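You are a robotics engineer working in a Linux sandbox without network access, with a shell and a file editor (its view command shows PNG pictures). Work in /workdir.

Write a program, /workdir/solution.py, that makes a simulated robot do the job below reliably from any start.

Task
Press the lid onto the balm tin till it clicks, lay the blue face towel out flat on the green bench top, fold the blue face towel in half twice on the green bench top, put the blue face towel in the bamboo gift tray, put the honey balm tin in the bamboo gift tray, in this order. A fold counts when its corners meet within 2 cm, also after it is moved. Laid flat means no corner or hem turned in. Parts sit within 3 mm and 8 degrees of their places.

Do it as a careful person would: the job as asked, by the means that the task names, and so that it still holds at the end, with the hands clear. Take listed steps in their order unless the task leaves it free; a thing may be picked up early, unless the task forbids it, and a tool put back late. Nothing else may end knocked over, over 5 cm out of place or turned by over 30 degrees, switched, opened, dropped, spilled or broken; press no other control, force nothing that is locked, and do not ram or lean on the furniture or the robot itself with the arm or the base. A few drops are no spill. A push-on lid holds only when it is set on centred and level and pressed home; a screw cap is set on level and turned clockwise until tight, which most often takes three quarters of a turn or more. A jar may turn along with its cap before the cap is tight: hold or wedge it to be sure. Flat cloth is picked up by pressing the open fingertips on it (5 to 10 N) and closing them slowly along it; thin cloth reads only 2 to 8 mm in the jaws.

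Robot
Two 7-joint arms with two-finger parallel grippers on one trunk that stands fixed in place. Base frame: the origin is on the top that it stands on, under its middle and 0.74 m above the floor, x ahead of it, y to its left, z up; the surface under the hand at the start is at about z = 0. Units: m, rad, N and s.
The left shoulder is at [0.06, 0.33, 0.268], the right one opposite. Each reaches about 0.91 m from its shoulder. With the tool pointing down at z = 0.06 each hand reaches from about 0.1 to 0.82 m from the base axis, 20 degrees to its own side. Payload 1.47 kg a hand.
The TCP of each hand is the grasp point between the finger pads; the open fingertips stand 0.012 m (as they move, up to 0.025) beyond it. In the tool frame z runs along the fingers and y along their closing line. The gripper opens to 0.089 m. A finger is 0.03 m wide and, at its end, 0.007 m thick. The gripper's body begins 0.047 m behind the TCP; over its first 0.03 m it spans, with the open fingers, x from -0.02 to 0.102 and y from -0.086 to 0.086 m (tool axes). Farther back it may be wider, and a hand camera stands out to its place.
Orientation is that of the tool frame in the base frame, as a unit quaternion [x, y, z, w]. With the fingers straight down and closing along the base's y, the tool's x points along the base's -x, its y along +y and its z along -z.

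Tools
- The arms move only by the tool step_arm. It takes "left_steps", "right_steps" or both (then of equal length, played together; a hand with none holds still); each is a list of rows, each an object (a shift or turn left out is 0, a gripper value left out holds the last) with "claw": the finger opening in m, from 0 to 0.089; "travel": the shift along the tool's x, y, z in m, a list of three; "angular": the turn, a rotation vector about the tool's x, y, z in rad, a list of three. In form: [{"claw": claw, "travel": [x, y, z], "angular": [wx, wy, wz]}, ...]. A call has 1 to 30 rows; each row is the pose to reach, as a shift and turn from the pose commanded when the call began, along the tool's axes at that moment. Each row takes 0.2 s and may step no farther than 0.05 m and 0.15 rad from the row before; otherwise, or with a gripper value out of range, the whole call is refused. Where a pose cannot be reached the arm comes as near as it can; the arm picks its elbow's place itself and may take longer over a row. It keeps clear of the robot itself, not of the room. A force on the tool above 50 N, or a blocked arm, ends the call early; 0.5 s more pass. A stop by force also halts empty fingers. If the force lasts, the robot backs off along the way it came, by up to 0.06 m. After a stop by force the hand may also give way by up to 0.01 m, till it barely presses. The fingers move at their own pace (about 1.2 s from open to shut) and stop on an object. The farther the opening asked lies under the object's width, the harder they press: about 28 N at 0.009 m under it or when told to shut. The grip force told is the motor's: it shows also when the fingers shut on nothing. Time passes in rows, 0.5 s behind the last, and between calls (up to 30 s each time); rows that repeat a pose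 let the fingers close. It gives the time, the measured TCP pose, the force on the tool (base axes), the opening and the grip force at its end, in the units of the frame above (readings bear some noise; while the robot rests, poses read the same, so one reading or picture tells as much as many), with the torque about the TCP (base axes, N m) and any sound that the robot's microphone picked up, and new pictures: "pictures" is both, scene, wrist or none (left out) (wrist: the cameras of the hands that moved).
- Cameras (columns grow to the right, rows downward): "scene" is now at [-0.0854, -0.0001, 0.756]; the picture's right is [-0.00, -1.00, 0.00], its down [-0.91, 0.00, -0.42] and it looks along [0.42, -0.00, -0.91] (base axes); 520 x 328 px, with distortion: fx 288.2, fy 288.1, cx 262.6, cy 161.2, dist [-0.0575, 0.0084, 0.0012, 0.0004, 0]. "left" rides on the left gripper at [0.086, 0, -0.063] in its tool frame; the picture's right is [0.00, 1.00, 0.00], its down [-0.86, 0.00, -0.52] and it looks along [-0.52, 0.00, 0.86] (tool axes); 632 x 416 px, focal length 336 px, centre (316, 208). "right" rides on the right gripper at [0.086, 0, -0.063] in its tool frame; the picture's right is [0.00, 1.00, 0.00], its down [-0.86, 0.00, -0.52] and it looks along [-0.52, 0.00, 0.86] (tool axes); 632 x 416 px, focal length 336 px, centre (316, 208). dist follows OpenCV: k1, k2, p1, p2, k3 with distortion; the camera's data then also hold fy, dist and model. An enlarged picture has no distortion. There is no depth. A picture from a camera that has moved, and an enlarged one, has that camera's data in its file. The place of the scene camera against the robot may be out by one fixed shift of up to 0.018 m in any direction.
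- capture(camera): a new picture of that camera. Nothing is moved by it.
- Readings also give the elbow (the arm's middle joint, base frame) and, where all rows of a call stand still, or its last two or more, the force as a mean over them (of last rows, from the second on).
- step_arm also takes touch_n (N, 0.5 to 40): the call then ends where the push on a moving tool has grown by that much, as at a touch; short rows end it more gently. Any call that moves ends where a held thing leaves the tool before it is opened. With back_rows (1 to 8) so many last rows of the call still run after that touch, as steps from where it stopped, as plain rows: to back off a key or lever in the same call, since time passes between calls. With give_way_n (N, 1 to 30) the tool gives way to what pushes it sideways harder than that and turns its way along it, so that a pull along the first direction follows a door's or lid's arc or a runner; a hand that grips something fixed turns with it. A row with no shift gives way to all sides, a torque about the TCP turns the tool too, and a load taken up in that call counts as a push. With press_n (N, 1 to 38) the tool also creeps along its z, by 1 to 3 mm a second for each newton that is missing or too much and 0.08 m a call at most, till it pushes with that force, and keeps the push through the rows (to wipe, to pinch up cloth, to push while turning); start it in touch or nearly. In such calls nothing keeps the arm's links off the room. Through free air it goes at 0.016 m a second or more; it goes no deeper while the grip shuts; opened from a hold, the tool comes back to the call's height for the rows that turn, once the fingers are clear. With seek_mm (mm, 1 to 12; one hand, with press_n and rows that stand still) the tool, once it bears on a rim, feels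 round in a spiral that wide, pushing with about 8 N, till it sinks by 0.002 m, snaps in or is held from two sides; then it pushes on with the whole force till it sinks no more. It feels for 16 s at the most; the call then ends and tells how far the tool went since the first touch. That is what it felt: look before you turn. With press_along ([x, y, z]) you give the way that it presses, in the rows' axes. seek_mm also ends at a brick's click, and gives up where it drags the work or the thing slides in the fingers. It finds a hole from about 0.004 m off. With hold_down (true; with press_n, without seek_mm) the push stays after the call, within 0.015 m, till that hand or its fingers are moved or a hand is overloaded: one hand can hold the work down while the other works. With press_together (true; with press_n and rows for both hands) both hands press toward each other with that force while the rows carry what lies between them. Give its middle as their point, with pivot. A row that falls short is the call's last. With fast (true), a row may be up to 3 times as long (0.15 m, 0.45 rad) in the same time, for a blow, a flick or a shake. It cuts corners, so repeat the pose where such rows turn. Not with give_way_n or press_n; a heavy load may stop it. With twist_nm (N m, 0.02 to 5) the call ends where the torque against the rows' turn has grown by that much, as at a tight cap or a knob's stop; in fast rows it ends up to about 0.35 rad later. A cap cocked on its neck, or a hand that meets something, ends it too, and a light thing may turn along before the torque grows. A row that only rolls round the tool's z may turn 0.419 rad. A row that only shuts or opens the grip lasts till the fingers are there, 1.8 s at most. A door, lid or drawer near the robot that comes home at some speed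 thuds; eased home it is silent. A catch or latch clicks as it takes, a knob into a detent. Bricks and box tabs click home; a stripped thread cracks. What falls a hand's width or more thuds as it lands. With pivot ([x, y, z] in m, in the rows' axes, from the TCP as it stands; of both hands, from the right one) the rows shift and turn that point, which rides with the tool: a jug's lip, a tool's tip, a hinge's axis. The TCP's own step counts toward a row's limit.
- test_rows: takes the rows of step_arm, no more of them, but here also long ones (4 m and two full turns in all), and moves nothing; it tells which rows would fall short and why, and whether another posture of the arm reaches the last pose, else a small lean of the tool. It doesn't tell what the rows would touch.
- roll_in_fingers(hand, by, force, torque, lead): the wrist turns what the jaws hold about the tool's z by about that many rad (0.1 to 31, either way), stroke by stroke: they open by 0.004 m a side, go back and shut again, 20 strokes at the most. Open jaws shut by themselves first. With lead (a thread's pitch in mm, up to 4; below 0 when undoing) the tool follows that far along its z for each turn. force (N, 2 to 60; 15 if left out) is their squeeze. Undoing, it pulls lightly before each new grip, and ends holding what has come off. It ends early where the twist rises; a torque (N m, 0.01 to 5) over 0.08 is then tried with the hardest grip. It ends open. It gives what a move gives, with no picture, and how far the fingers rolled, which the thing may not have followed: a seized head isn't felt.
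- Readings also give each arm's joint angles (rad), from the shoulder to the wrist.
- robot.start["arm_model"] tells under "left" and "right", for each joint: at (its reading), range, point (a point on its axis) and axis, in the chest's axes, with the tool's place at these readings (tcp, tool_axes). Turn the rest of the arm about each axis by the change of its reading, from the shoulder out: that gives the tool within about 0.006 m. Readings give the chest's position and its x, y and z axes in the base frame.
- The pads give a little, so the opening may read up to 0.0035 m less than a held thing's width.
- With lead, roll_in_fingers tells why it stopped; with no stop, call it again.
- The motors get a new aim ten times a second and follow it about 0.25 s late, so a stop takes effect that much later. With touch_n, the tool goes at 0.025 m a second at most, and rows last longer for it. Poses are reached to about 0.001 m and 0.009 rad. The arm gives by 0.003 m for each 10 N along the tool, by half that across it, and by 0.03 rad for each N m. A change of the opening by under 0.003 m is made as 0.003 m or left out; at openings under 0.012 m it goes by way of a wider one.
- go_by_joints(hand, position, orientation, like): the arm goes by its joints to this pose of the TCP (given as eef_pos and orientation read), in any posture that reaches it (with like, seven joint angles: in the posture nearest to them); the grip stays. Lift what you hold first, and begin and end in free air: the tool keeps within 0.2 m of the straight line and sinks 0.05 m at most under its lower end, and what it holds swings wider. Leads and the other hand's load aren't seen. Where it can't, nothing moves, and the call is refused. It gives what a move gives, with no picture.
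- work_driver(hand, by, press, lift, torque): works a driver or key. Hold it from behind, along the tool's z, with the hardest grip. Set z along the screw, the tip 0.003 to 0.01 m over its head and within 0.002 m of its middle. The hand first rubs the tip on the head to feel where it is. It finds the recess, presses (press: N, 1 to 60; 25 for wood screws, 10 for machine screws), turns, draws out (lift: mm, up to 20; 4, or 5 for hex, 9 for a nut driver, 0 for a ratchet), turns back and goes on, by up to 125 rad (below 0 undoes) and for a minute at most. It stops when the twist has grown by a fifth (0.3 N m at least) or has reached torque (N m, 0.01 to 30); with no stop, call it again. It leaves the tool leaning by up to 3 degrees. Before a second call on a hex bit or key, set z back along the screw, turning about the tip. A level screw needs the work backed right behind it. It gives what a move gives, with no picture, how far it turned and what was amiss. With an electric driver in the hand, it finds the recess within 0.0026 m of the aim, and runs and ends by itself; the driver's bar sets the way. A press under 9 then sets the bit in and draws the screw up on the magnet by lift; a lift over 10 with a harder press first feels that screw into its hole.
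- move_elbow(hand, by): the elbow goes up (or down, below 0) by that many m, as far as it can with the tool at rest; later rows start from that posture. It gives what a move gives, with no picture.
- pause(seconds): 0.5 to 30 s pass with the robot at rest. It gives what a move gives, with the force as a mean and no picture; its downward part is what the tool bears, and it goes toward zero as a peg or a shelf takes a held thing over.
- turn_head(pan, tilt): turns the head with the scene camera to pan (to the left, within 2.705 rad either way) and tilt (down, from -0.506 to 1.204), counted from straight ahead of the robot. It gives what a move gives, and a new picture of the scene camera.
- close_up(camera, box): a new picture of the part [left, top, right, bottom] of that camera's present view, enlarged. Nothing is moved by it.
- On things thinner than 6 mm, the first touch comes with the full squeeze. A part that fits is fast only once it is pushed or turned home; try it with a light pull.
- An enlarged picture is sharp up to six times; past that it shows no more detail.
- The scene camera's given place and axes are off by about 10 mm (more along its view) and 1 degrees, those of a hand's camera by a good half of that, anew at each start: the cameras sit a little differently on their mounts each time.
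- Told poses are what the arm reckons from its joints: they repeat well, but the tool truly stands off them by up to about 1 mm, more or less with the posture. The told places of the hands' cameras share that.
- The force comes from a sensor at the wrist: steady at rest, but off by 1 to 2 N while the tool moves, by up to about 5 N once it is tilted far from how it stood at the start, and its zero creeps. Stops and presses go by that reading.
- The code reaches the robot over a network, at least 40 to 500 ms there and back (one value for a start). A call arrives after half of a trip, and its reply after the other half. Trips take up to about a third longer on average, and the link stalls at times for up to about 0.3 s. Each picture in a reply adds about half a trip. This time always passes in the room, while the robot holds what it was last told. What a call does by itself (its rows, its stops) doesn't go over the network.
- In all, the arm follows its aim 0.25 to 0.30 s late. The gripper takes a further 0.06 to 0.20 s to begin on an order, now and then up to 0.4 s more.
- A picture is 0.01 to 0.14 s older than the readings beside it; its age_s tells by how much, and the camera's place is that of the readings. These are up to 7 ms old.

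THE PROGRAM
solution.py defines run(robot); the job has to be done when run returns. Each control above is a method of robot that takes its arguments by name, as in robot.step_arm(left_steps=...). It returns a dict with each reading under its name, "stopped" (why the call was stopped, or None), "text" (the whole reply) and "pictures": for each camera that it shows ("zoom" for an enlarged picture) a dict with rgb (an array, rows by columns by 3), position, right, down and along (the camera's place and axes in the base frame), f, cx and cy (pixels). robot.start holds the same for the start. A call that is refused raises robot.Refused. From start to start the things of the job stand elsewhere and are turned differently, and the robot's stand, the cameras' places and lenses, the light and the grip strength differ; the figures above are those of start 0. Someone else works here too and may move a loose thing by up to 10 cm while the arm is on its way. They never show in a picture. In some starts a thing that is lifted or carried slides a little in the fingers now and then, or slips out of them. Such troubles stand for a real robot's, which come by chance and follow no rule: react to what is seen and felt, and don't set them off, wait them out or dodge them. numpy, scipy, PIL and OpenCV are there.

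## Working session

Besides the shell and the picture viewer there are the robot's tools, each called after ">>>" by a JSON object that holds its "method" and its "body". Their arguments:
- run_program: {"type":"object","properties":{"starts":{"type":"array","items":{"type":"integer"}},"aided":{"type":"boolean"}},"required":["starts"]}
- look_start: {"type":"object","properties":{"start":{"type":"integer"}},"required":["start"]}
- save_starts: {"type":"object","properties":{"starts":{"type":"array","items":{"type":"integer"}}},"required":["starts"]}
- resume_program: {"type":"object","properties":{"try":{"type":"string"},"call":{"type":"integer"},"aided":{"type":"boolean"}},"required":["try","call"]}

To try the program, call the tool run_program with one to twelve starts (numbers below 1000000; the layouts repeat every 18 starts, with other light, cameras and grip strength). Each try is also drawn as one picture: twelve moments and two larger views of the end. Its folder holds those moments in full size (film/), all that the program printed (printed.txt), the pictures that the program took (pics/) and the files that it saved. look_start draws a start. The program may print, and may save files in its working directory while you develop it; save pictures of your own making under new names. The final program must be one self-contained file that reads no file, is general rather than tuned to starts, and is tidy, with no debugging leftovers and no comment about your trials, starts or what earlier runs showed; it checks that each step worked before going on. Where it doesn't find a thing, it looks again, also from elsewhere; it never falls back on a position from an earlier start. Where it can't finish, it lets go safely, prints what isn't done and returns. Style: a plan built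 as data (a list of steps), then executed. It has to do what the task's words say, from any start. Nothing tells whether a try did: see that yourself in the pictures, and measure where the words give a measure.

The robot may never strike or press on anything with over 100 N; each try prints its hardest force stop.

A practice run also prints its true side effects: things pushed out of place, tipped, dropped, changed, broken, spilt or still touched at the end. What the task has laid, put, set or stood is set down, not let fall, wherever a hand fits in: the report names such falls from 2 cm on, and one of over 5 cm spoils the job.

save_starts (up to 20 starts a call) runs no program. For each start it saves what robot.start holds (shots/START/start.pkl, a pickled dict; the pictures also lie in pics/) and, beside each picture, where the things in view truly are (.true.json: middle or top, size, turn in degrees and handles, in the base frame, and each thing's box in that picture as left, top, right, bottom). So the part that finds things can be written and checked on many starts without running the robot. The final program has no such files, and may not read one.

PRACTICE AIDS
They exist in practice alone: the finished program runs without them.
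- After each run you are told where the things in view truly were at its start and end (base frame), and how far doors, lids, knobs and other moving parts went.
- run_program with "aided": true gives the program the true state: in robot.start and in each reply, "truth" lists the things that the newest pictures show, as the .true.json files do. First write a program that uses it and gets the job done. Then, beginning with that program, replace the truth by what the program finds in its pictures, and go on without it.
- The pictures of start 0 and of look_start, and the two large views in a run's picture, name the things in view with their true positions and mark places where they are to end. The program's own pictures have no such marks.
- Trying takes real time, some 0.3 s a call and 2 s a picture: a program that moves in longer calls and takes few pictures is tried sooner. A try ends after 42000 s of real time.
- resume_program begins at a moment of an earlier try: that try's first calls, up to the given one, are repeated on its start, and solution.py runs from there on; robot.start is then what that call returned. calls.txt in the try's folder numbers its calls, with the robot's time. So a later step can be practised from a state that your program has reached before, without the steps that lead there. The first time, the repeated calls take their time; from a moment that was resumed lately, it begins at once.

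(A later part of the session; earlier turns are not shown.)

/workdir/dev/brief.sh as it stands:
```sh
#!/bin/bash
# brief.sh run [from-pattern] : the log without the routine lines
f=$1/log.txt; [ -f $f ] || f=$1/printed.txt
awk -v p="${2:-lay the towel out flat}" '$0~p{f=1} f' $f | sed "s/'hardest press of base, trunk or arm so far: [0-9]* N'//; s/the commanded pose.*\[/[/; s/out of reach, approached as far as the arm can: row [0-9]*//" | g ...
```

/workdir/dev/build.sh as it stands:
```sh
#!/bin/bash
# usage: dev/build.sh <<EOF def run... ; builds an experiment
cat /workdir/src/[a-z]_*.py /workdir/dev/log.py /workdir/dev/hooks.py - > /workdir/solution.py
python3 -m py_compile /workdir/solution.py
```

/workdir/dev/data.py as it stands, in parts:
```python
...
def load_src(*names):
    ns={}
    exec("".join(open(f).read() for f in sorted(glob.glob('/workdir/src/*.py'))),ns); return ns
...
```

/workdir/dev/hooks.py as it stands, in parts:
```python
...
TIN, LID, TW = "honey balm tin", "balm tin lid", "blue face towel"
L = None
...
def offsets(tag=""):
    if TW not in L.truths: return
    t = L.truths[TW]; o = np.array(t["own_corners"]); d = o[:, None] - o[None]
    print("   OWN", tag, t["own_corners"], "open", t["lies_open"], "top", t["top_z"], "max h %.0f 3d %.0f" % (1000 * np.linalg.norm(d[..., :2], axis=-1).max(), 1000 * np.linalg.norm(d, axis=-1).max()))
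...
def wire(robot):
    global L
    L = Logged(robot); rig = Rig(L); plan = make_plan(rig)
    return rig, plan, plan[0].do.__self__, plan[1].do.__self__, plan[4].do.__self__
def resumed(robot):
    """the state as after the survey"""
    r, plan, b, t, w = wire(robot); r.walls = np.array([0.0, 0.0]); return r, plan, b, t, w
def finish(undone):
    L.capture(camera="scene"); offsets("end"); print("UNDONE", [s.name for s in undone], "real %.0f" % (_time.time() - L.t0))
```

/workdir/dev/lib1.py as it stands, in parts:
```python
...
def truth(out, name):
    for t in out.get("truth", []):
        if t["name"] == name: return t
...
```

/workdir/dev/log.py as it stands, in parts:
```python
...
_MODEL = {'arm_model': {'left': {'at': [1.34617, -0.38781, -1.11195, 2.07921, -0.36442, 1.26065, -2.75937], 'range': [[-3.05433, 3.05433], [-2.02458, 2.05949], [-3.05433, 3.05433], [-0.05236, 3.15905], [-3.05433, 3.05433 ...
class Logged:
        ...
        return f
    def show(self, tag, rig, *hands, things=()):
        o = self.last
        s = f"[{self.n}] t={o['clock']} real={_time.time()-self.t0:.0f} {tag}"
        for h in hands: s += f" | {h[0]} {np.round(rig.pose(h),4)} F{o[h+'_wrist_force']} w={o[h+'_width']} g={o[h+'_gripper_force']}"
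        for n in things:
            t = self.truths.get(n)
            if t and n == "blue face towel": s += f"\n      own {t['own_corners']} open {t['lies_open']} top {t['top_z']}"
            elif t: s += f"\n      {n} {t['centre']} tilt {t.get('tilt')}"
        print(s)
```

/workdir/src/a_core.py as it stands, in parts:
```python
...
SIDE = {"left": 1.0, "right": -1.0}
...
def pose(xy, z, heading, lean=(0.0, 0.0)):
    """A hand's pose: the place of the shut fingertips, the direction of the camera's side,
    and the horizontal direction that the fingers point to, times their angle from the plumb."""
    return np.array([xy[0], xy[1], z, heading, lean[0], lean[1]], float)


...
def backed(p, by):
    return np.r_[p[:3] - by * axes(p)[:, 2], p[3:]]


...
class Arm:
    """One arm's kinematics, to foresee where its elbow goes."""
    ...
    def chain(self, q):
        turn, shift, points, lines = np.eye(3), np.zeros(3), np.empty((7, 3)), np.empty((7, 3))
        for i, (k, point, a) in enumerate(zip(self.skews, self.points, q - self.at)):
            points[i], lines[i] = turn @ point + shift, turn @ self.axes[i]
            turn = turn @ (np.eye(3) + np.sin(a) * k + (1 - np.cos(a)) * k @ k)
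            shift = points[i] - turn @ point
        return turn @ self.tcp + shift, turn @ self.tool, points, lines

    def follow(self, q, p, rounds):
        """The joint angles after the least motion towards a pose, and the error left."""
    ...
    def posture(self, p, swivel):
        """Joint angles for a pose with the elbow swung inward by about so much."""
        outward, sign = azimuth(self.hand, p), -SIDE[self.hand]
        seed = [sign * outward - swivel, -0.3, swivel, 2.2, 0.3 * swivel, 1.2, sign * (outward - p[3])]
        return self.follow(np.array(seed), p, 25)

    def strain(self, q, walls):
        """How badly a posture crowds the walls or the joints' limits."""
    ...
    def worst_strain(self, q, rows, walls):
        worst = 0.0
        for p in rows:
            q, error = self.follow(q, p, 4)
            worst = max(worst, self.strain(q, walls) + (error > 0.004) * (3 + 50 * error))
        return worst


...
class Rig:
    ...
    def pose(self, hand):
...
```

```bash
cd /workdir && dev/brief.sh runs/039_start38 | head -90; head -c 1500 runs/039_start38/calls.txt
```

```text
lay the towel out flat
   sight right [ 0.187 -0.329] -> [ 0.185 -0.33 ] [-60.  37.]
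   [68] step_arm stopped in row 2 (right hand): the arm was blocked (forearm on something outside); ['the right forearm leant on something, up to 100 N', ]
  trouble: stopped in row 2 (right hand): the arm was blocked (forearm on something outside); the commanded pose is now the measured one
   [69] step_arm stopped in row 3 (right hand): the arm was blocked (forearm on something outside); ['the right forearm leant on something, up to 49 N', ]
  trouble: stopped in row 3 (right hand): the arm was blocked (forearm on something outside); the commanded pose is now the measured one
   [70] go_by_joints  []
[72] t=143.0 real=130 lies_in 1 False quad [ 0.314 -0.154  0.48  -0.309  0.352 -0.39   0.209 -0.36 ] sides [0.227 0.151 0.147 0.231] stray 0.0380 spread 0.276
   OWN lies1 [[0.335, -0.178, 0.015], [0.415, -0.23, 0.003], [0.403, -0.247, 0.022], [0.181, -0.332, 0.004]] open 0.27 top 0.06 max h 255 3d 255
lay the towel out flat
   sight right [ 0.468 -0.313] -> [ 0.454 -0.315] [ 124. -125.]
[79] t=156.2 real=168 pinched | r [ 0.421 -0.314  0.004 -0.004  0.004 -0.   ] F[0.1, -0.8, 8.3] w=0.0171 g=27.0
   OWN pinched [[0.335, -0.178, 0.015], [0.415, -0.23, 0.003], [0.408, -0.285, 0.003], [0.189, -0.349, 0.007]] open 0.24 top 0.052 max h 255 3d 255
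  trouble: the towel's corner is not where it showed
   [86] step_arm  ['right hand  (row 2: the arm would meet the other arm; short by 0.012 m and 0.0 rad)', ]
  trouble: the right hand fell short
   [87] step_arm stopped in row 1 (right hand): the arm was blocked (forearm on something outside); ['the right forearm leant on something, up to 171 N', ]
  trouble: stopped in row 1 (right hand): the arm was blocked (forearm on something outside); the commanded pose is now the measured one
   [89] go_by_joints  []
[91] t=189.8 real=351 lies_in 1 False quad [ 0.247 -0.224  0.404 -0.168  0.493 -0.249  0.39  -0.374] sides [0.166 0.12  0.163 0.207] stray 0.0273 spread 0.204
   OWN lies1 [[0.417, -0.172, 0.005], [0.333, -0.266, 0.012], [0.431, -0.302, 0.023], [0.316, -0.178, 0.004]] open 0.21 top 0.069 max h 169 3d 170
lay the towel out flat
  trouble: the towel's corner is not where it showed
[97] t=197.7 real=358 lies_in 1 False quad [ 0.248 -0.224  0.404 -0.168  0.492 -0.248  0.387 -0.376] sides [0.166 0.12  0.165 0.206] stray 0.0268 spread 0.206
   OWN lies1 [[0.417, -0.172, 0.005], [0.333, -0.266, 0.012], [0.431, -0.302, 0.023], [0.316, -0.178, 0.004]] open 0.21 top 0.069 max h 169 3d 170
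lay the towel out flat
   sight right [ 0.49  -0.253] -> [ 0.488 -0.257] [ 124. -132.]
[104] t=211.1 real=394 pinched | r [ 0.455 -0.253  0.003 -0.064  0.006  0.004] F[-0.3, 1.5, 7.5] w=0.0073 g=18.2
   OWN pinched [[0.435, -0.2, 0.003], [0.332, -0.281, 0.013], [0.437, -0.289, 0.021], [0.316, -0.178, 0.005]] open 0.18 top 0.07 max h 164 3d 165
   sight left [ 0.445 -0.166] -> [ 0.435 -0.161] [-143.  -66.]
[115] t=238.2 real=531 pinched | l [ 0.427 -0.196  0.    -1.829  0.001 -0.002] F[-1.7, 1.5, 6.9] w=0.0073 g=22.0
   OWN pinched [[0.372, -0.304, 0.187], [0.336, -0.306, 0.134], [0.407, -0.22, 0.011], [0.309, -0.259, 0.004]] open 0.12 top 0.277 max h 112 3d 199
  trouble: the left hand fell short
   [117] step_arm stopped in row 12 (left hand): the force on the tool passed its limit at 52 N (the readings are from after the stop) (ha []
  trouble: stopped in row 12 (left hand): the force on the tool passed its limit at 52 N (the readings are from after the stop) (hand on the other arm); the commanded pose is now the measured one
   [120] step_arm stopped in row 6 (right hand): the force on the tool changed by as much as was asked (hand on the other arm); the comman []
   [122] step_arm stopped in row 3 (right hand): the force on the tool passed its limit at 60 N (the readings are from after the stop) (ha []
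  trouble: stopped in row 3 (right hand): the force on the tool passed its limit at 60 N (the readings are from after the stop) (hand on the other arm); the commanded pose is now the measured one
[125] t=262.1 real=625 lies_in 1 False quad [ 0.33  -0.044  0.506 -0.016  0.509 -0.22   0.331 -0.163] sides [0.178 0.205 0.187 0.12 ] stray 0.0248 spread 0.229
   OWN lies1 [[0.448, -0.181, 0.018], [0.393, -0.197, 0.009], [0.443, -0.078, 0.049], [0.438, -0.098, 0.003]] open 0.22 top 0.066 max h 129 3d 135
lay the towel out flat
   sight right [ 0.503 -0.217] -> [ 0.497 -0.22 ] [ 78. 157.]
[132] t=276.3 real=657 pinched | r [ 0.482 -0.189  0.003  2.059 -0.001 -0.002] F[-2.2, 0.1, 8.9] w=0.0088 g=27.6
   OWN pinched [[0.471, -0.17, 0.019], [0.406, -0.196, 0.009], [0.443, -0.078, 0.05], [0.438, -0.098, 0.003]] open 0.2 top 0.064 max h 124 3d 130
   [134] go_by_joints  []
   [138] step_arm  ['left hand  (row 13: the arm would meet the other arm; short by 0.008 m and 0.052 rad)', ]
  trouble: the left hand fell short
   [139] step_arm  ['right hand  (row 1: the arm would meet the other arm; short by 0.025 m and 0.0 rad)', ]
  trouble: the right hand fell short
   [140] step_arm  ['right hand  (row 1: the arm would meet the other arm; short by 0.005 m and 0.0 rad)', ]
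  trouble: step_arm was refused: row 1 steps farther than a row can; nothing moved
[143] t=305.7 real=820 lies_in 1 False quad [ 0.283 -0.247  0.386 -0.193  0.525 -0.269  0.28  -0.372] sides [0.116 0.159 0.266 0.125] stray 0.0250 spread 0.195
   OWN lies1 [[0.501, -0.277, 0.003], [0.334, -0.349, 0.011], [0.392, -0.187, 0.034], [0.281, -0.324, 0.003]] open 0.2 top 0.074 max h 225 3d 225
   OWN end [[0.501, -0.277, 0.003], [0.334, -0.349, 0.011], [0.392, -0.187, 0.034], [0.281, -0.324, 0.003]] open 0.2 top 0.074 max h 225 3d 225
UNDONE ['lay the towel out flat', 'fold the towel in half', 'fold the towel in half again', 'put the towel in the tray', 'put the tin in the tray', 'take the hands clear'] real 821
1 1.7 s go_by_joints
2 4.3 s step_arm
3 4.5 s capture
4 9.5 s step_arm
5 15.8 s step_arm
6 16.0 s capture
7 18.8 s step_arm
8 19.0 s capture
9 23.0 s step_arm
10 23.2 s capture
11 28.5 s step_arm
12 28.7 s capture
13 31.5 s step_arm
14 31.7 s capture
15 33.1 s step_arm
16 35.2 s step_arm
17 36.8 s step_arm
18 39.2 s step_arm
19 42.0 s step_arm
20 43.6 s step_arm
21 44.8 s step_arm
22 46.8 s step_arm
23 48.6 s step_arm
24 50.1 s step_arm
25 53.3 s step_arm
26 54.8 s step_arm
27 56.4 s step_arm
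28 59.4 s step_arm
29 59.6 s capture
30 62.5 s step_arm
31 62.7 s capture
32 64.7 s go_by_joints
33 66.6 s step_arm
34 68.4 s step_arm
35 69.9 s step_arm
36 73.5 s step_arm
37 75.7 s step_arm
38 77.0 s step_arm
39 78.5 s step_arm
40 80.8 s step_arm
41 82.3 s step_arm
42 84.1 s step_arm
43 87.3 s step_arm
44 89.0 s step_arm
45 92.6 s step_arm
46 94.8 s step_arm
47 96.4 s step_arm
48 98.2 s step_arm
49 101.2 s step_arm
50 101.3 s capture
51 104.2 s step_arm
52 104.4 s capture
53 106.8 s step_arm
54 107.7 s step_arm
55 109.8 s step_arm
56 112.0 s step_arm
57 114.1 s step_arm
58 116.3 s step_arm
59 117.2 s step_arm
60 120.0 s step_arm
61 120.2 s capture
62 122.8 s step_arm
63 125.4 s step_arm
64 125.6 s capture
65 129.6 s step_arm
66 129.8 s capture
67 132.2 s step_arm
68 135.5 s step_arm
69 137.7 s step_arm
70 139.3 s go_by_joints
71 143.0 s step_arm
72 143.3 s capture
73 147.3 s step_arm
74 147.5 s capture
75 149.4 s step_arm
76 151.4 s step_arm
77 154.4 s step_arm
78 156.2 s step_arm
79 1
```

```bash
cd /workdir && python3 - <<'E'
import json,numpy as np,sys
sys.path.insert(0,'dev')
from data import *
ns=load_src()
exec(open('dev/log.py').read().split('class Logged')[0],ns)
arm=ns['Arm'](ns['_MODEL'],'right')
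np.set_printoptions(precision=3,suppress=True,linewidth=200)
for run in ('runs/039_start38','runs/039_start39'):
    print(run)
    for l in open(run+'/truth.jsonl'):
        d=json.loads(l)
        if d['n']<60: continue
        q=np.array(d['state']['right_joint angles'])
        pl,tool,pts,lines=arm.chain(q)
        print(d['n'],list(d['cams']),'q',q,'tcp',pl,'elbow',pts[3],'ax',lines[3],'strain %.2f'%arm.strain(q,[0.69,-0.59 if '38' in run else -0.49]))
E
dev/brief.sh runs/039_start39 | head -60
```

```text
runs/039_start38
lay the towel out flat
   sight right [ 0.305 -0.25 ] -> [ 0.301 -0.243] [-30.   8.]
[76] t=152.9 real=175 pinched | r [ 0.337 -0.248  0.003 -0.186  0.004  0.002] F[0.3, 1.7, 7.2] w=0.0068 g=15.1
   OWN pinched [[0.368, -0.078, 0.004], [0.47, -0.101, 0.003], [0.469, -0.121, 0.003], [0.303, -0.247, 0.004]] open 0.27 top 0.052 max h 222 3d 222
   sight left [ 0.383 -0.008] -> [ 0.382 -0.009] [-126.  -35.]
[87] t=181.9 real=316 pinched | l [ 0.388 -0.045  0.003 -1.408  0.    -0.   ] F[-2.0, 0.5, 6.6] w=0.0065 g=9.0
   OWN pinched [[0.426, -0.153, 0.003], [0.382, -0.021, 0.03], [0.346, -0.305, 0.104], [0.386, -0.292, 0.246]] open 0.2 top 0.281 max h 286 3d 347
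   [91] go_by_joints  []
[93] t=198.5 real=408 releasing | l [ 0.561  0.157  0.013 -1.577  0.003 -0.   ] F[-0.5, -1.5, -0.1] w=0.0065 g=8.4 | r [ 0.56  -0.31   0.014  1.568 -0.001 -0.004] F[0.0, 1.9, -0.2] w=0.0065 g=14.2
   OWN releasing [[0.377, -0.011, 0.006], [0.559, 0.182, 0.04], [0.433, -0.159, 0.003], [0.564, -0.34, 0.014]] open 0.45 top 0.053 max h 522 3d 523
   [97] go_by_joints  []
[99] t=212.8 real=429 lies_in 1 False quad [ 0.407  0.014  0.63   0.182  0.609 -0.381  0.449 -0.16 ] sides [0.279 0.563 0.273 0.179] stray 0.0406 spread 0.595
   OWN lies1 [[0.371, -0.019, 0.007], [0.596, 0.156, 0.003], [0.422, -0.165, 0.003], [0.594, -0.357, 0.003]] open 0.59 top 0.026 max h 513 3d 513
lay the towel out flat
   hem [0.6   0.158] [ 0.427 -0.164] 0.365 edge 0.013
   hem [ 0.376 -0.019] [ 0.601 -0.357] 0.406 edge 0.020
   sight left [ 0.376 -0.019] -> [ 0.37  -0.018] [-53.  36.]
   sight right [ 0.601 -0.357] -> [ 0.594 -0.356] [ 53. 140.]
[107] t=226.2 real=461 pinched | l [ 0.395 -0.027  0.003 -0.982  0.075  0.051] F[1.5, 1.4, 7.6] w=0.0052 g=17.4 | r [ 0.589 -0.333  0.005  2.155  0.078  0.044] F[2.2, 0.7, 6.6] w=0.0109 g=26.9
   OWN pinched [[0.385, -0.014, 0.003], [0.594, 0.156, 0.003], [0.42, -0.163, 0.004], [0.596, -0.353, 0.004]] open 0.58 top 0.024 max h 509 3d 509
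   [108] step_arm stopped in row 8 (right hand): the arm was blocked (forearm on something outside); ['the right forearm leant on something, up to 82 N', ]
  trouble: stopped in row 8 (right hand): the arm was blocked (forearm on something outside); the commanded pose is now the measured one
  trouble: go_by_joints was refused: it found no way there; nothing moved
   [109] step_arm stopped in row 30 (left hand): the force on the tool changed by as much as was asked; ['the right forearm leant on something, up to 20 N', ]
   [110] step_arm  ['the right forearm leant on something, up to 22 N', ]
  trouble: go_by_joints was refused: it found no way there; nothing moved
   [111] step_arm  ['the right forearm leant on something, up to 26 N', ]
  trouble: go_by_joints was refused: it found no way there; nothing moved
lay the towel out flat
  trouble: go_by_joints was refused: it found no way there; nothing moved
  trouble: go_by_joints was refused: it found no way there; nothing moved
  trouble: go_by_joints was refused: it found no way there; nothing moved
  trouble: go_by_joints was refused: it found no way there; nothing moved
lay the towel out flat
  trouble: go_by_joints was refused: it found no way there; nothing moved
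  trouble: go_by_joints was refused: it found no way there; nothing moved
  trouble: go_by_joints was refused: it found no way there; nothing moved
  trouble: go_by_joints was refused: it found no way there; nothing moved
lay the towel out flat
  trouble: go_by_joints was refused: it found no way there; nothing moved
  trouble: go_by_joints was refused: it found no way there; nothing moved
  trouble: go_by_joints was refused: it found no way there; nothing moved
  trouble: go_by_joints was refused: it found no way there; nothing moved
   OWN end [[0.35, -0.016, 0.022], [0.435, 0.072, 0.003], [0.518, -0.183, 0.003], [0.523, -0.34, 0.174]] open 0.47 top 0.182 max h 421 3d 455
UNDONE ['lay the towel out flat', 'fold the towel in half', 'fold the towel in half again', 'put the towel in the tray', 'put the tin in the tray', 'take the hands clear'] real 542Traceback (most recent call last):
  File "<stdin>", line 13, in <module>
KeyError: 'right_joint angles'
```

View /workdir/runs/039_start38/film.png

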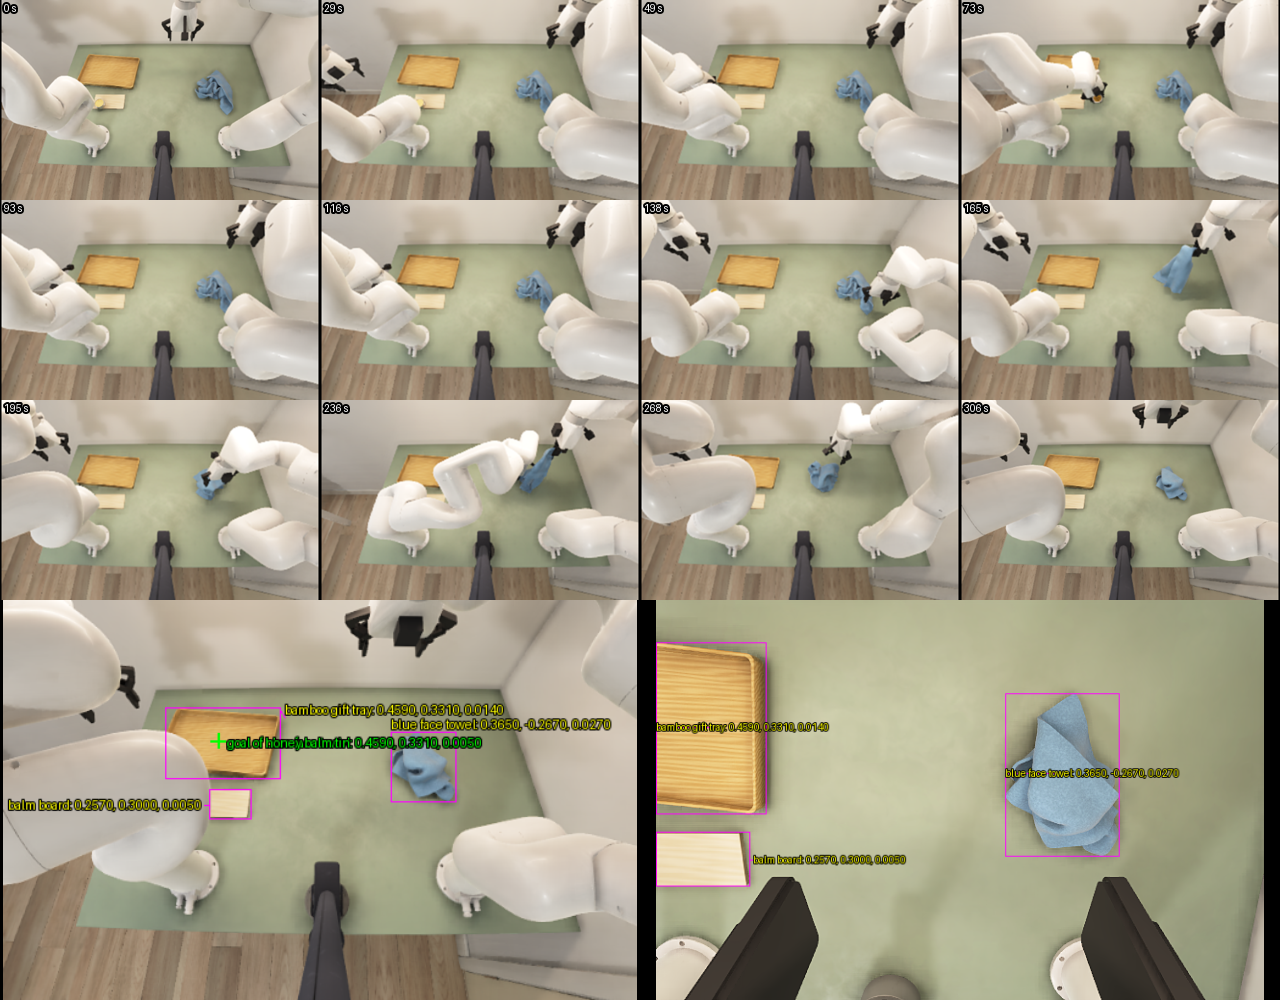

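```bash
cd /workdir && python3 - <<'E'
s=open('dev/log.py').read()
head=s.split('class Logged')[0]
body='''import builtins as _b
def print(*a, **k):
    with open("log.txt", "a") as g: _b.print(*a, file=g, **k)
class Logged:
    def __init__(self, robot):
        self._r, self.Refused, self.n, self.t0, self.quiet = robot, robot.Refused, 0, _time.time(), False
        self.start = dict(robot.start)
        if "arm_model" not in self.start: self.start["arm_model"] = _MODEL["arm_model"]
        self.truths, self.alarms = {}, []
        self._note(self.start)
        self.last = self.start
        self._keep("start", {}, self.start)
    def _note(self, out):
        for t in out.get("truth", []): self.truths[t["name"]] = t
    def _keep(self, name, kw, out):
        with open("state.jsonl", "a") as g: g.write(_json.dumps({"n": self.n, "name": name, "opts": {k: v for k, v in kw.items() if not k.endswith("_steps")}, "rows": max([len(v) for k, v in kw.items() if k.endswith("_steps")] + [0]), "stopped": out.get("stopped"), "state": {k: v for k, v in out.items() if k.startswith(("left_", "right_", "clock"))}}) + "\\n")
    def __getattr__(self, name):
        def f(**kw):
            out = getattr(self._r, name)(**kw)
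            self.n += 1; self._note(out)
            if "left_eef_pos" in out: self.last = out; self._keep(name, kw, out)
            notes = [l[:200] for l in out["text"].split("\\n") if not l.startswith(("left_","right_","chest","head","clock","stopped in","picture","hardest press","stops so far")) and "joints allow" not in l and "times; it has" not in l and l != "taken"]
            st = out.get("stopped") or ""
            if notes or (st and "as much as was asked" not in st) or name == "go_by_joints": print(f"   [{self.n}] {name}", st[:130], notes)
            if (st and "as much as was asked" not in st) or any("leant" in n for n in notes): self.alarms.append((self.n, st[:90], notes[:1]))
            if out.get("pictures") and out.get("truth"):
                with open("truth.jsonl", "a") as g: g.write(_json.dumps({"n": self.n, "cams": {k: np.asarray(p["position"]).tolist() for k, p in out["pictures"].items()}, "state": {k: v for k, v in self.last.items() if k.startswith(("left_","right_","clock"))}, "truth": out["truth"]}) + "\\n")
            return out
        return f
'''
show=s[s.index('    def show('):]
open('dev/log.py','w').write(head+body+show)
s=open('dev/hooks.py').read()
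s=s[:s.index('def resumed')]+'''def finish(undone):
    L.capture(camera="scene"); offsets("end"); print("UNDONE", [s.name for s in undone], "real %.0f" % (_time.time() - L.t0))
    o = np.array(L.truths[TW]["own_corners"]) if TW in L.truths else np.zeros((4, 3)); d = o[:, None] - o[None]
    _b.print("undone", len(undone), "spread %.0f/%.0f" % (1000 * np.linalg.norm(d[..., :2], axis=-1).max(), 1000 * np.linalg.norm(d, axis=-1).max()), "alarms", L.alarms[:3], "real %.0f" % (_time.time() - L.t0))
'''
open('dev/hooks.py','w').write(s)
E
dev/build.sh <<'E'
def run(robot):
    r, plan, b, t, w = wire(robot)
    for h in SIDE:
        _b.print(h, r.pose(h), r.state[h + "_joint angles"], r.state[h + "_elbow"])
E
```

```text
(no output)
```

>>> {"method": "resume_program", "body": {"try": "039_start38", "call": 68, "aided": true}}

```text
start 38: the program ran to its end; ended at 136 s after 0 calls; force stops 0; side effects: none; picture: runs/040_start38/film.png
truly, at the start (base frame, m): balm tin lid middle [0.195, 0.453, 0.006], turned -119.0 degrees; blue face towel middle [0.338, -0.289, 0.02], its own corners [[0.335, -0.178, 0.015], [0.415, -0.23, 0.003], [0.403, -0.247, 0.022], [0.181, -0.332, 0.004]], 27% lying open; green bench top top [0.315, 0.005, 0.0], turned -90.0 degrees; bamboo gift tray inside top [0.459, 0.331, 0.005], turned -6.0 degrees; honey balm tin middle [0.235, 0.341, 0.022], turned -33.0 degrees
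truly, at the end (base frame, m): balm tin lid middle [0.304, 0.504, 0.022], turned -116.0 degrees; blue face towel middle [0.338, -0.289, 0.02], its own corners [[0.335, -0.178, 0.015], [0.415, -0.23, 0.003], [0.403, -0.247, 0.022], [0.181, -0.332, 0.004]], 27% lying open; green bench top top [0.315, 0.005, 0.0], turned -90.0 degrees; bamboo gift tray inside top [0.459, 0.331, 0.005], turned -6.0 degrees; honey balm tin middle [0.304, 0.504, 0.013], turned -53.0 degrees; bamboo gift tray middle [0.459, 0.331, 0.014], turned -6.0 degrees; balm board middle [0.257, 0.3, 0.005], turned -90.0 degrees
left [ 0.361  0.46   0.251  0.403 -0.004  0.001] [-0.744, -0.534, 0.276, 2.379, 0.141, 1.286, -0.143] [-0.0081, 0.2481, 0.5462]
right [ 0.217 -0.341  0.015 -0.187 -0.182  0.007] [0.585, -0.801, -0.963, 3.107, -0.817, 0.976, 0.658] [-0.074, -0.471, 0.4931]
```

```bash
cd /workdir && grep -n "grips" runs/039_start38/printed.txt | head -3; cat > dev/t_arm.py <<'E'
import json,numpy as np,sys
sys.path.insert(0,'/workdir/dev')
from data import *
ns=load_src()
exec(open('/workdir/dev/log.py').read().split('import builtins')[0],ns)
globals().update({k:v for k,v in ns.items() if not k.startswith('__')})
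arms={h:Arm(_MODEL,h) for h in SIDE}
np.set_printoptions(precision=3,suppress=True,linewidth=200)
E
python3 - <<'E'
exec(open('/workdir/dev/t_arm.py').read())
arm=arms['right']; walls=[0.693,-0.59]
q=np.array([0.585, -0.801, -0.963, 3.107, -0.817, 0.976, 0.658])
pl,tool,pts,lines=arm.chain(q)
print(pl,pts,lines,arm.strain(q,walls))
out=-lines[3]; forearm = pts[4] - 0.2*lines[4]
print(pts[3]+0.085*out, forearm, forearm+0.07*out)
g=np.array([ 0.217,-0.341,0.0,-0.187,-0.182,0.007])
here=backed(g,0.085)
rows=[backed(g,z) for z in (0.06,0.04,0.02,0,-0.02)]
for s in np.arange(-0.8,1.7,0.3):
    p,e=arm.posture(here,s); print('%.1f'%s,p,'%.4f'%e, arm.chain(p)[2][3],'%.2f'%arm.worst_strain(p,[here]+rows,walls))
# walk back up
qq=q
for z in (0.02,0.04,0.06,0.085):
    qq,e=arm.follow(qq,backed(g,z),6); print(z,qq,arm.chain(qq)[2][3],arm.strain(qq,walls))
E
```

```text
25:   grips {'right': ([0.219, -0.337, 0.0, -0.2, -0.172, 0.035], 0.08)}
39:   grips {'right': ([0.419, -0.315, 0.0, -0.006, 0.0, -0.0], 0.08)}
73:   grips {'right': ([0.453, -0.254, 0.0, -0.067, 0.0, -0.0], 0.08)}
[ 0.221 -0.341  0.039] [[ 0.06  -0.33   0.268]
 [ 0.06  -0.33   0.268]
 [-0.116 -0.446  0.472]
 [-0.074 -0.471  0.493]
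 [ 0.199 -0.377  0.293]
 [ 0.199 -0.377  0.293]
 [ 0.248 -0.342  0.186]] [[ 0.     0.     1.   ]
 [-0.552  0.834  0.   ]
 [-0.599 -0.397  0.696]
 [ 0.161  0.792  0.59 ]
 [ 0.625  0.38  -0.681]
 [-0.446  0.891  0.087]
 [-0.18   0.006 -0.984]] 3.68641079366771
[-0.088 -0.538  0.443] [ 0.074 -0.454  0.43 ] [ 0.063 -0.509  0.388]
-0.8 [ 0.456 -0.906 -0.596  2.995 -0.466  1.199  0.514] 0.0000 [-0.11  -0.446  0.483] 1.68
-0.5 [ 0.28  -0.839 -0.398  3.007 -0.309  1.14   0.378] 0.0000 [-0.113 -0.401  0.5  ] 1.20
-0.2 [ 0.076 -0.8   -0.162  3.015 -0.128  1.106  0.228] 0.0000 [-0.113 -0.352  0.509] 1.64
0.1 [-0.137 -0.794  0.087  3.017  0.061  1.1    0.074] 0.0001 [-0.11  -0.302  0.511] 1.73
0.4 [-0.344 -0.824  0.33   3.011  0.247  1.125 -0.079] 0.0000 [-0.105 -0.253  0.503] 1.41
0.7 [-0.531 -0.885  0.543  3.     0.415  1.176 -0.222] 0.0000 [-0.097 -0.206  0.488] 0.85
1.0 [-0.675 -0.96   0.7    2.987  0.545  1.241 -0.337] 0.0000 [-0.088 -0.168  0.469] 0.34
1.3 [-0.722 -0.992  0.749  2.982  0.587  1.268 -0.376] 0.0001 [-0.085 -0.155  0.46 ] 0.19
1.6 [-0.744 -1.007  0.772  2.98   0.607  1.281 -0.395] 0.0000 [-0.083 -0.149  0.456] 0.13
0.02 [ 0.598 -0.81  -0.952  3.091 -0.796  0.996  0.657] [-0.074 -0.473  0.492] 4.101527515424383
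0.04 [ 0.595 -0.894 -0.888  3.063 -0.735  1.102  0.651] [-0.089 -0.48   0.477] 5.333973602729078
0.06 [ 0.603 -0.956 -0.832  3.029 -0.678  1.192  0.648] [-0.098 -0.486  0.466] 6.518551935930278
0.085 [ 0.621 -1.007 -0.77   2.978 -0.614  1.286  0.648] [-0.104 -0.492  0.456] 7.876685243772376
```

```bash
cd /workdir && W=260 dev/brief.sh runs/039_start42 | grep -v "^   OWN pinched\|^   OWN releas" | sed -n 1,70p
```

```text
lay the towel out flat
   sight right [ 0.242 -0.463] -> [ 0.244 -0.462] [-60.  35.]
[75] t=150.1 real=146 pinched | r [ 0.279 -0.47   0.001 -0.22   0.002 -0.   ] F[0.6, 0.6, 6.0] w=0.0073 g=17.5
   sight left [ 0.422 -0.259] -> [ 0.419 -0.26 ] [-169.  -75.]
[86] t=177.4 real=273 pinched | l [ 0.4   -0.291  0.003 -2.127 -0.054 -0.087] F[-1.2, -0.5, 6.7] w=0.0059 g=13.1
[90] t=191.1 real=344 releasing | l [ 0.561 -0.126  0.015 -1.571  0.003  0.   ] F[-0.3, -1.3, 0.3] w=0.0053 g=23.5 | r [ 0.558 -0.591  0.013  1.577 -0.009 -0.003] F[-0.2, 1.2, 0.1] w=0.0069 g=17.0
[95] t=202.0 real=362 lies_in 1 False quad [ 0.395 -0.264  0.588 -0.111  0.572 -0.632  0.705 -1.062] sides [0.246 0.522 0.45  0.856] stray 0.4684 spread 0.436
   OWN lies1 [[0.37, -0.284, 0.005], [0.599, -0.11, 0.013], [0.458, -0.444, 0.003], [0.566, -0.61, 0.021]] open 0.44 top 0.044 max h 501 3d 501
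lay the towel out flat
   hem [ 0.598 -0.112] [ 0.459 -0.447] 0.363 edge 0.011
   hem [ 0.368 -0.285] [ 0.564 -0.618] 0.386 edge 0.030
   sight left [ 0.368 -0.285] -> [ 0.371 -0.285] [-52.  36.]
   sight right [ 0.564 -0.618] -> [ 0.56  -0.606] [59. 98.]
[103] t=215.4 real=394 pinched | l [ 0.396 -0.294  0.004 -1.033  0.113 -0.011] F[1.6, 0.4, 7.9] w=0.0043 g=23.6 | r [ 0.571 -0.571  0.003 -1.036  0.006  0.003] F[1.4, 0.9, 6.7] w=0.0116 g=20.3
[107] t=226.8 real=447 releasing | l [ 0.559 -0.18   0.017 -1.572  0.092 -0.002] F[0.1, -0.4, 0.0] w=0.0043 g=23.9 | r [ 0.561 -0.534  0.019 -1.568  0.004  0.004] F[0.1, 0.7, -0.3] w=0.0043 g=24.1
[112] t=238.2 real=463 lies_in 1 False quad [ 0.284 -0.184  0.584 -0.161  0.624 -0.546  0.341 -0.595] sides [0.3   0.388 0.287 0.415] stray 0.0176 spread 0.971
   OWN lies1 [[0.589, -0.159, 0.01], [0.294, -0.18, 0.007], [0.354, -0.594, 0.003], [0.621, -0.564, 0.007]] open 0.97 top 0.026 max h 504 3d 504
lay the towel out flat
   hem [ 0.586 -0.161] [ 0.618 -0.565] 0.406 edge 0.022
   hem [ 0.292 -0.182] [ 0.35  -0.595] 0.416 edge 0.021
   [113] step_arm stopped in row 21 (right hand): the force on the tool passed its limit at 63 N (the readings are from after the stop); t []
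  trouble: stopped in row 21 (right hand): the force on the tool passed its limit at 63 N (the readings are from after the stop); the commanded pose is now the measured one
[117] t=252.5 real=475 lies_in 1 False quad [ 0.284 -0.184  0.584 -0.161  0.624 -0.546  0.341 -0.595] sides [0.3   0.388 0.287 0.415] stray 0.0179 spread 0.973
   OWN lies1 [[0.589, -0.159, 0.01], [0.294, -0.18, 0.007], [0.354, -0.594, 0.003], [0.621, -0.564, 0.007]] open 0.97 top 0.026 max h 504 3d 504
lay the towel out flat
   hem [ 0.586 -0.16 ] [ 0.616 -0.566] 0.407 edge 0.024
   hem [ 0.292 -0.182] [ 0.35  -0.594] 0.416 edge 0.023
   [118] step_arm stopped in row 21 (right hand): the force on the tool passed its limit at 61 N (the readings are from after the stop); t []
  trouble: stopped in row 21 (right hand): the force on the tool passed its limit at 61 N (the readings are from after the stop); the commanded pose is now the measured one
[123] t=267.8 real=488 lies_in 1 False quad [ 0.285 -0.184  0.583 -0.161  0.624 -0.546  0.341 -0.595] sides [0.3   0.388 0.288 0.415] stray 0.0182 spread 0.972
   OWN lies1 [[0.589, -0.159, 0.01], [0.294, -0.18, 0.007], [0.354, -0.594, 0.003], [0.621, -0.564, 0.007]] open 0.97 top 0.026 max h 504 3d 504
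lay the towel out flat
   hem [ 0.586 -0.161] [ 0.621 -0.572] 0.413 edge 0.024
   hem [ 0.293 -0.182] [ 0.35  -0.594] 0.417 edge 0.024
   sight left [ 0.293 -0.182] -> [ 0.296 -0.183] [-86.   5.]
   sight right [ 0.35  -0.594] -> [ 0.352 -0.596] [ 11. 103.]
[131] t=285.3 real=534 pinched | l [ 0.309 -0.204  0.005 -1.433  0.089  0.002] F[0.7, -1.2, 6.1] w=0.005 g=16.3 | r [ 0.362 -0.575  0.003 -1.431  0.088  0.016] F[1.2, 0.6, 7.6] w=0.0069 g=3.9
[135] t=295.1 real=570 releasing | l [ 0.56  -0.168  0.018 -1.569  0.048  0.   ] F[0.1, -1.2, 0.5] w=0.0033 g=23.3 | r [ 0.561 -0.55   0.019 -1.574  0.004 -0.001] F[-0.2, 0.7, 0.1] w=0.0063 g=3.2
[140] t=305.8 real=584 lies_in 1 True quad [ 0.285 -0.156  0.58  -0.154  0.59  -0.565  0.293 -0.571] sides [0.295 0.411 0.297 0.414] stray 0.0057 spread 1.011
   OWN lies1 [[0.291, -0.154, 0.003], [0.588, -0.151, 0.003], [0.596, -0.565, 0.01], [0.3, -0.571, 0.003]] open 1.0 top 0.01 max h 512 3d 512
fold the towel in half
   sight left [ 0.285 -0.156] -> [ 0.291 -0.154] [-93.  -0.]
   sight right [ 0.293 -0.571] -> [ 0.298 -0.573] [ 4. 92.]
[148] t=322.7 real=630 pinched | l [ 0.305 -0.175  0.003 -1.55   0.093 -0.005] F[2.3, -0.3, 7.5] w=0.0053 g=15.3 | r [ 0.312 -0.554  0.003  1.591  0.098  0.005] F[2.2, 0.9, 7.7] w=0.0053 g=14.3
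   sight left [ 0.565 -0.154] -> [ 0.574 -0.147] [-173.  -90.]
   sight right [ 0.575 -0.566] -> [ 0.582 -0.568] [ 88. 177.]
[153] t=328.6 real=655 releasing | l [ 0.545 -0.165  0.024 -1.552  0.088 -0.011] F[-0.1, -0.7, 0.2] w=0.0053 g=15.1 | r [ 0.554 -0.539  0.024  1.589  0.09   0.001] F[-0.4, 0.5, 0.1] w=0.0043 g=23.8
[158] t=339.6 real=671 lies_in 2 True quad [ 0.425 -0.153  0.57  -0.148  0.583 -0.565  0.435 -0.572] sides [0.145 0.418 0.148 0.418] stray 0.0054 spread 0.506
   OWN lies2 [[0.567, -0.147, 0.025], [0.574, -0.149, 0.003], [0.581, -0.568, 0.006], [0.589, -0.552, 0.019]] open 0.52 top 0.025 max h 421 3d 422
fold the towel in half again
   sight right [ 0.583 -0.565] -> [ 0.59  -0.569] [ 94. 180.]
[165] t=350.6 real=697 pinched | r [ 0.564 -0.553  0.006  0.044  0.006  0.16 ] F[1.0, 1.0, 8.3] w=0.0063 g=20.6
   sight right [ 0.57  -0.163] -> [ 0.565 -0.148] [-177.  -64.]
[169] t=357.5 real=727 releasing | r [ 0.536 -0.185  0.031  0.044  0.009  0.158] F[0.0, -0.4, 0.0] w=0.0056 g=18.3
[173] t=362.5 real=740 lies_in 4 True quad [ 0.429 -0.163  0.57  -0.154  0.584 -0.359  0.436 -0.374] sides [0.141 0.206 0.149 0.211] stray 0.0026 spread 0.250
   OWN lies4 [[0.574, -0.15, 0.012], [0.576, -0.154, 0.003], [0.557, -0.164, 0.023], [0.56, -0.152, 0.015]] open 0.26 top 0.046 max h 22 3d 29
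put the towel in the tray
   sight left [ 0.57  -0.154] -> [ 0.577 -0.15 ] [-176.  -86.]
[183] t=379.8 real=787 pinched | l [ 0.52  -0.172  0.014  0.065  0.024 -0.256] F[1.8, -2.4, 9.3] w=0.0092 g=23.4
[185] t=384.2 real=817 releasing | l [ 0.491  0.138  0.022 -0.044 -0.016 -0.259] F[-0.4, -2.2, 3.4] w=0.0076 g=20.1
[189] t=389.3 real=830 packed True
   OWN packed [[0.545, 0.148, 0.015], [0.544, 0.146, 0.008], [0.529, 0.147, 0.026], [0.531, 0.151, 0.019]] open 0.26 top 0.05 max h 16 3d 23
put the tin in the tray
[193] t=395.8 real=836 sight lid [0.345 0.338 0.031] [ 0.042 -0.011]
      balm tin lid [0.343, 0.337, 0.022] tilt 0
[202] t=415.7 real=858 sight lid [0.488 0.209 0.034] [ 0.012 -0.01 ]
      balm tin lid [0.486, 0.21, 0.027] tilt 0
take the hands clear
   OWN end [[0.545, 0.148, 0.015], [0.544, 0.146, 0.008], [0.529, 0.147, 0.026], [0.531, 0.151, 0.019]] open 0.26 top 0.05 max h 16 3d 23
UNDONE [] real 861
```

```bash
cd /workdir && W=260 dev/brief.sh runs/039_start45 | grep -v "^   OWN pinched\|^   OWN releas" | sed -n 1,22p
```

```text
lay the towel out flat
   sight right [ 0.447 -0.303] -> [ 0.446 -0.302] [ 117. -155.]
[70] t=141.0 real=161 pinched | r [ 0.413 -0.292  0.009 -0.334 -0.003 -0.006] F[0.5, -2.5, 9.3] w=0.0149 g=27.4
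   [75] step_arm stopped in row 19 (right hand): the force on the tool passed its limit at 61 N (the readings are from after the stop); t ['left hand  (row 18: the arm would meet the other arm; short by 0.007 m and 0.035 rad)']
  trouble: stopped in row 19 (right hand): the force on the tool passed its limit at 61 N (the readings are from after the stop); the commanded pose is now the measured one
   [76] step_arm  ['right hand  (row 2: the arm would meet the other arm; short by 0.022 m and 0.0 rad)']
  trouble: the right hand fell short
   [77] step_arm  ['right hand  (row 1: the arm would meet the other arm; short by 0.005 m and 0.0 rad)']
  trouble: step_arm was refused: row 1 steps farther than a row can; nothing moved
  trouble: the left hand fell short
lay the towel out flat
   sight right [ 0.464 -0.364] -> [ 0.463 -0.358] [  85. -175.]
[87] t=184.6 real=386 pinched | r [ 0.422 -0.317  0.025  2.356  0.004  0.   ] F[0.6, -1.4, 5.0] w=0.006 g=17.9
   [92] step_arm  ['left hand  (row 17: the arm would meet the other arm; short by 0.006 m and 0.052 rad)']
  trouble: the left hand fell short
   [93] step_arm  ['right hand  (row 1: the arm would meet the other arm; short by 0.026 m and 0.0 rad)']
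  trouble: the right hand fell short
   [94] step_arm  ['right hand  (row 4: the arm would meet the other arm; short by 0.007 m and 0.0 rad)']
  trouble: step_arm was refused: row 1 steps farther than a row can; nothing moved
[97] t=214.7 real=492 lies_in 1 False quad [ 0.306 -0.19   0.445 -0.264  0.52  -0.403  0.336 -0.444] sides [0.158 0.158 0.189 0.256] stray 0.0429 spread 0.234
   OWN lies1 [[0.367, -0.218, 0.006], [0.43, -0.345, 0.003], [0.441, -0.336, 0.044], [0.398, -0.276, 0.02]] open 0.23 top 0.077 max h 142 3d 144
lay the towel out flat
```

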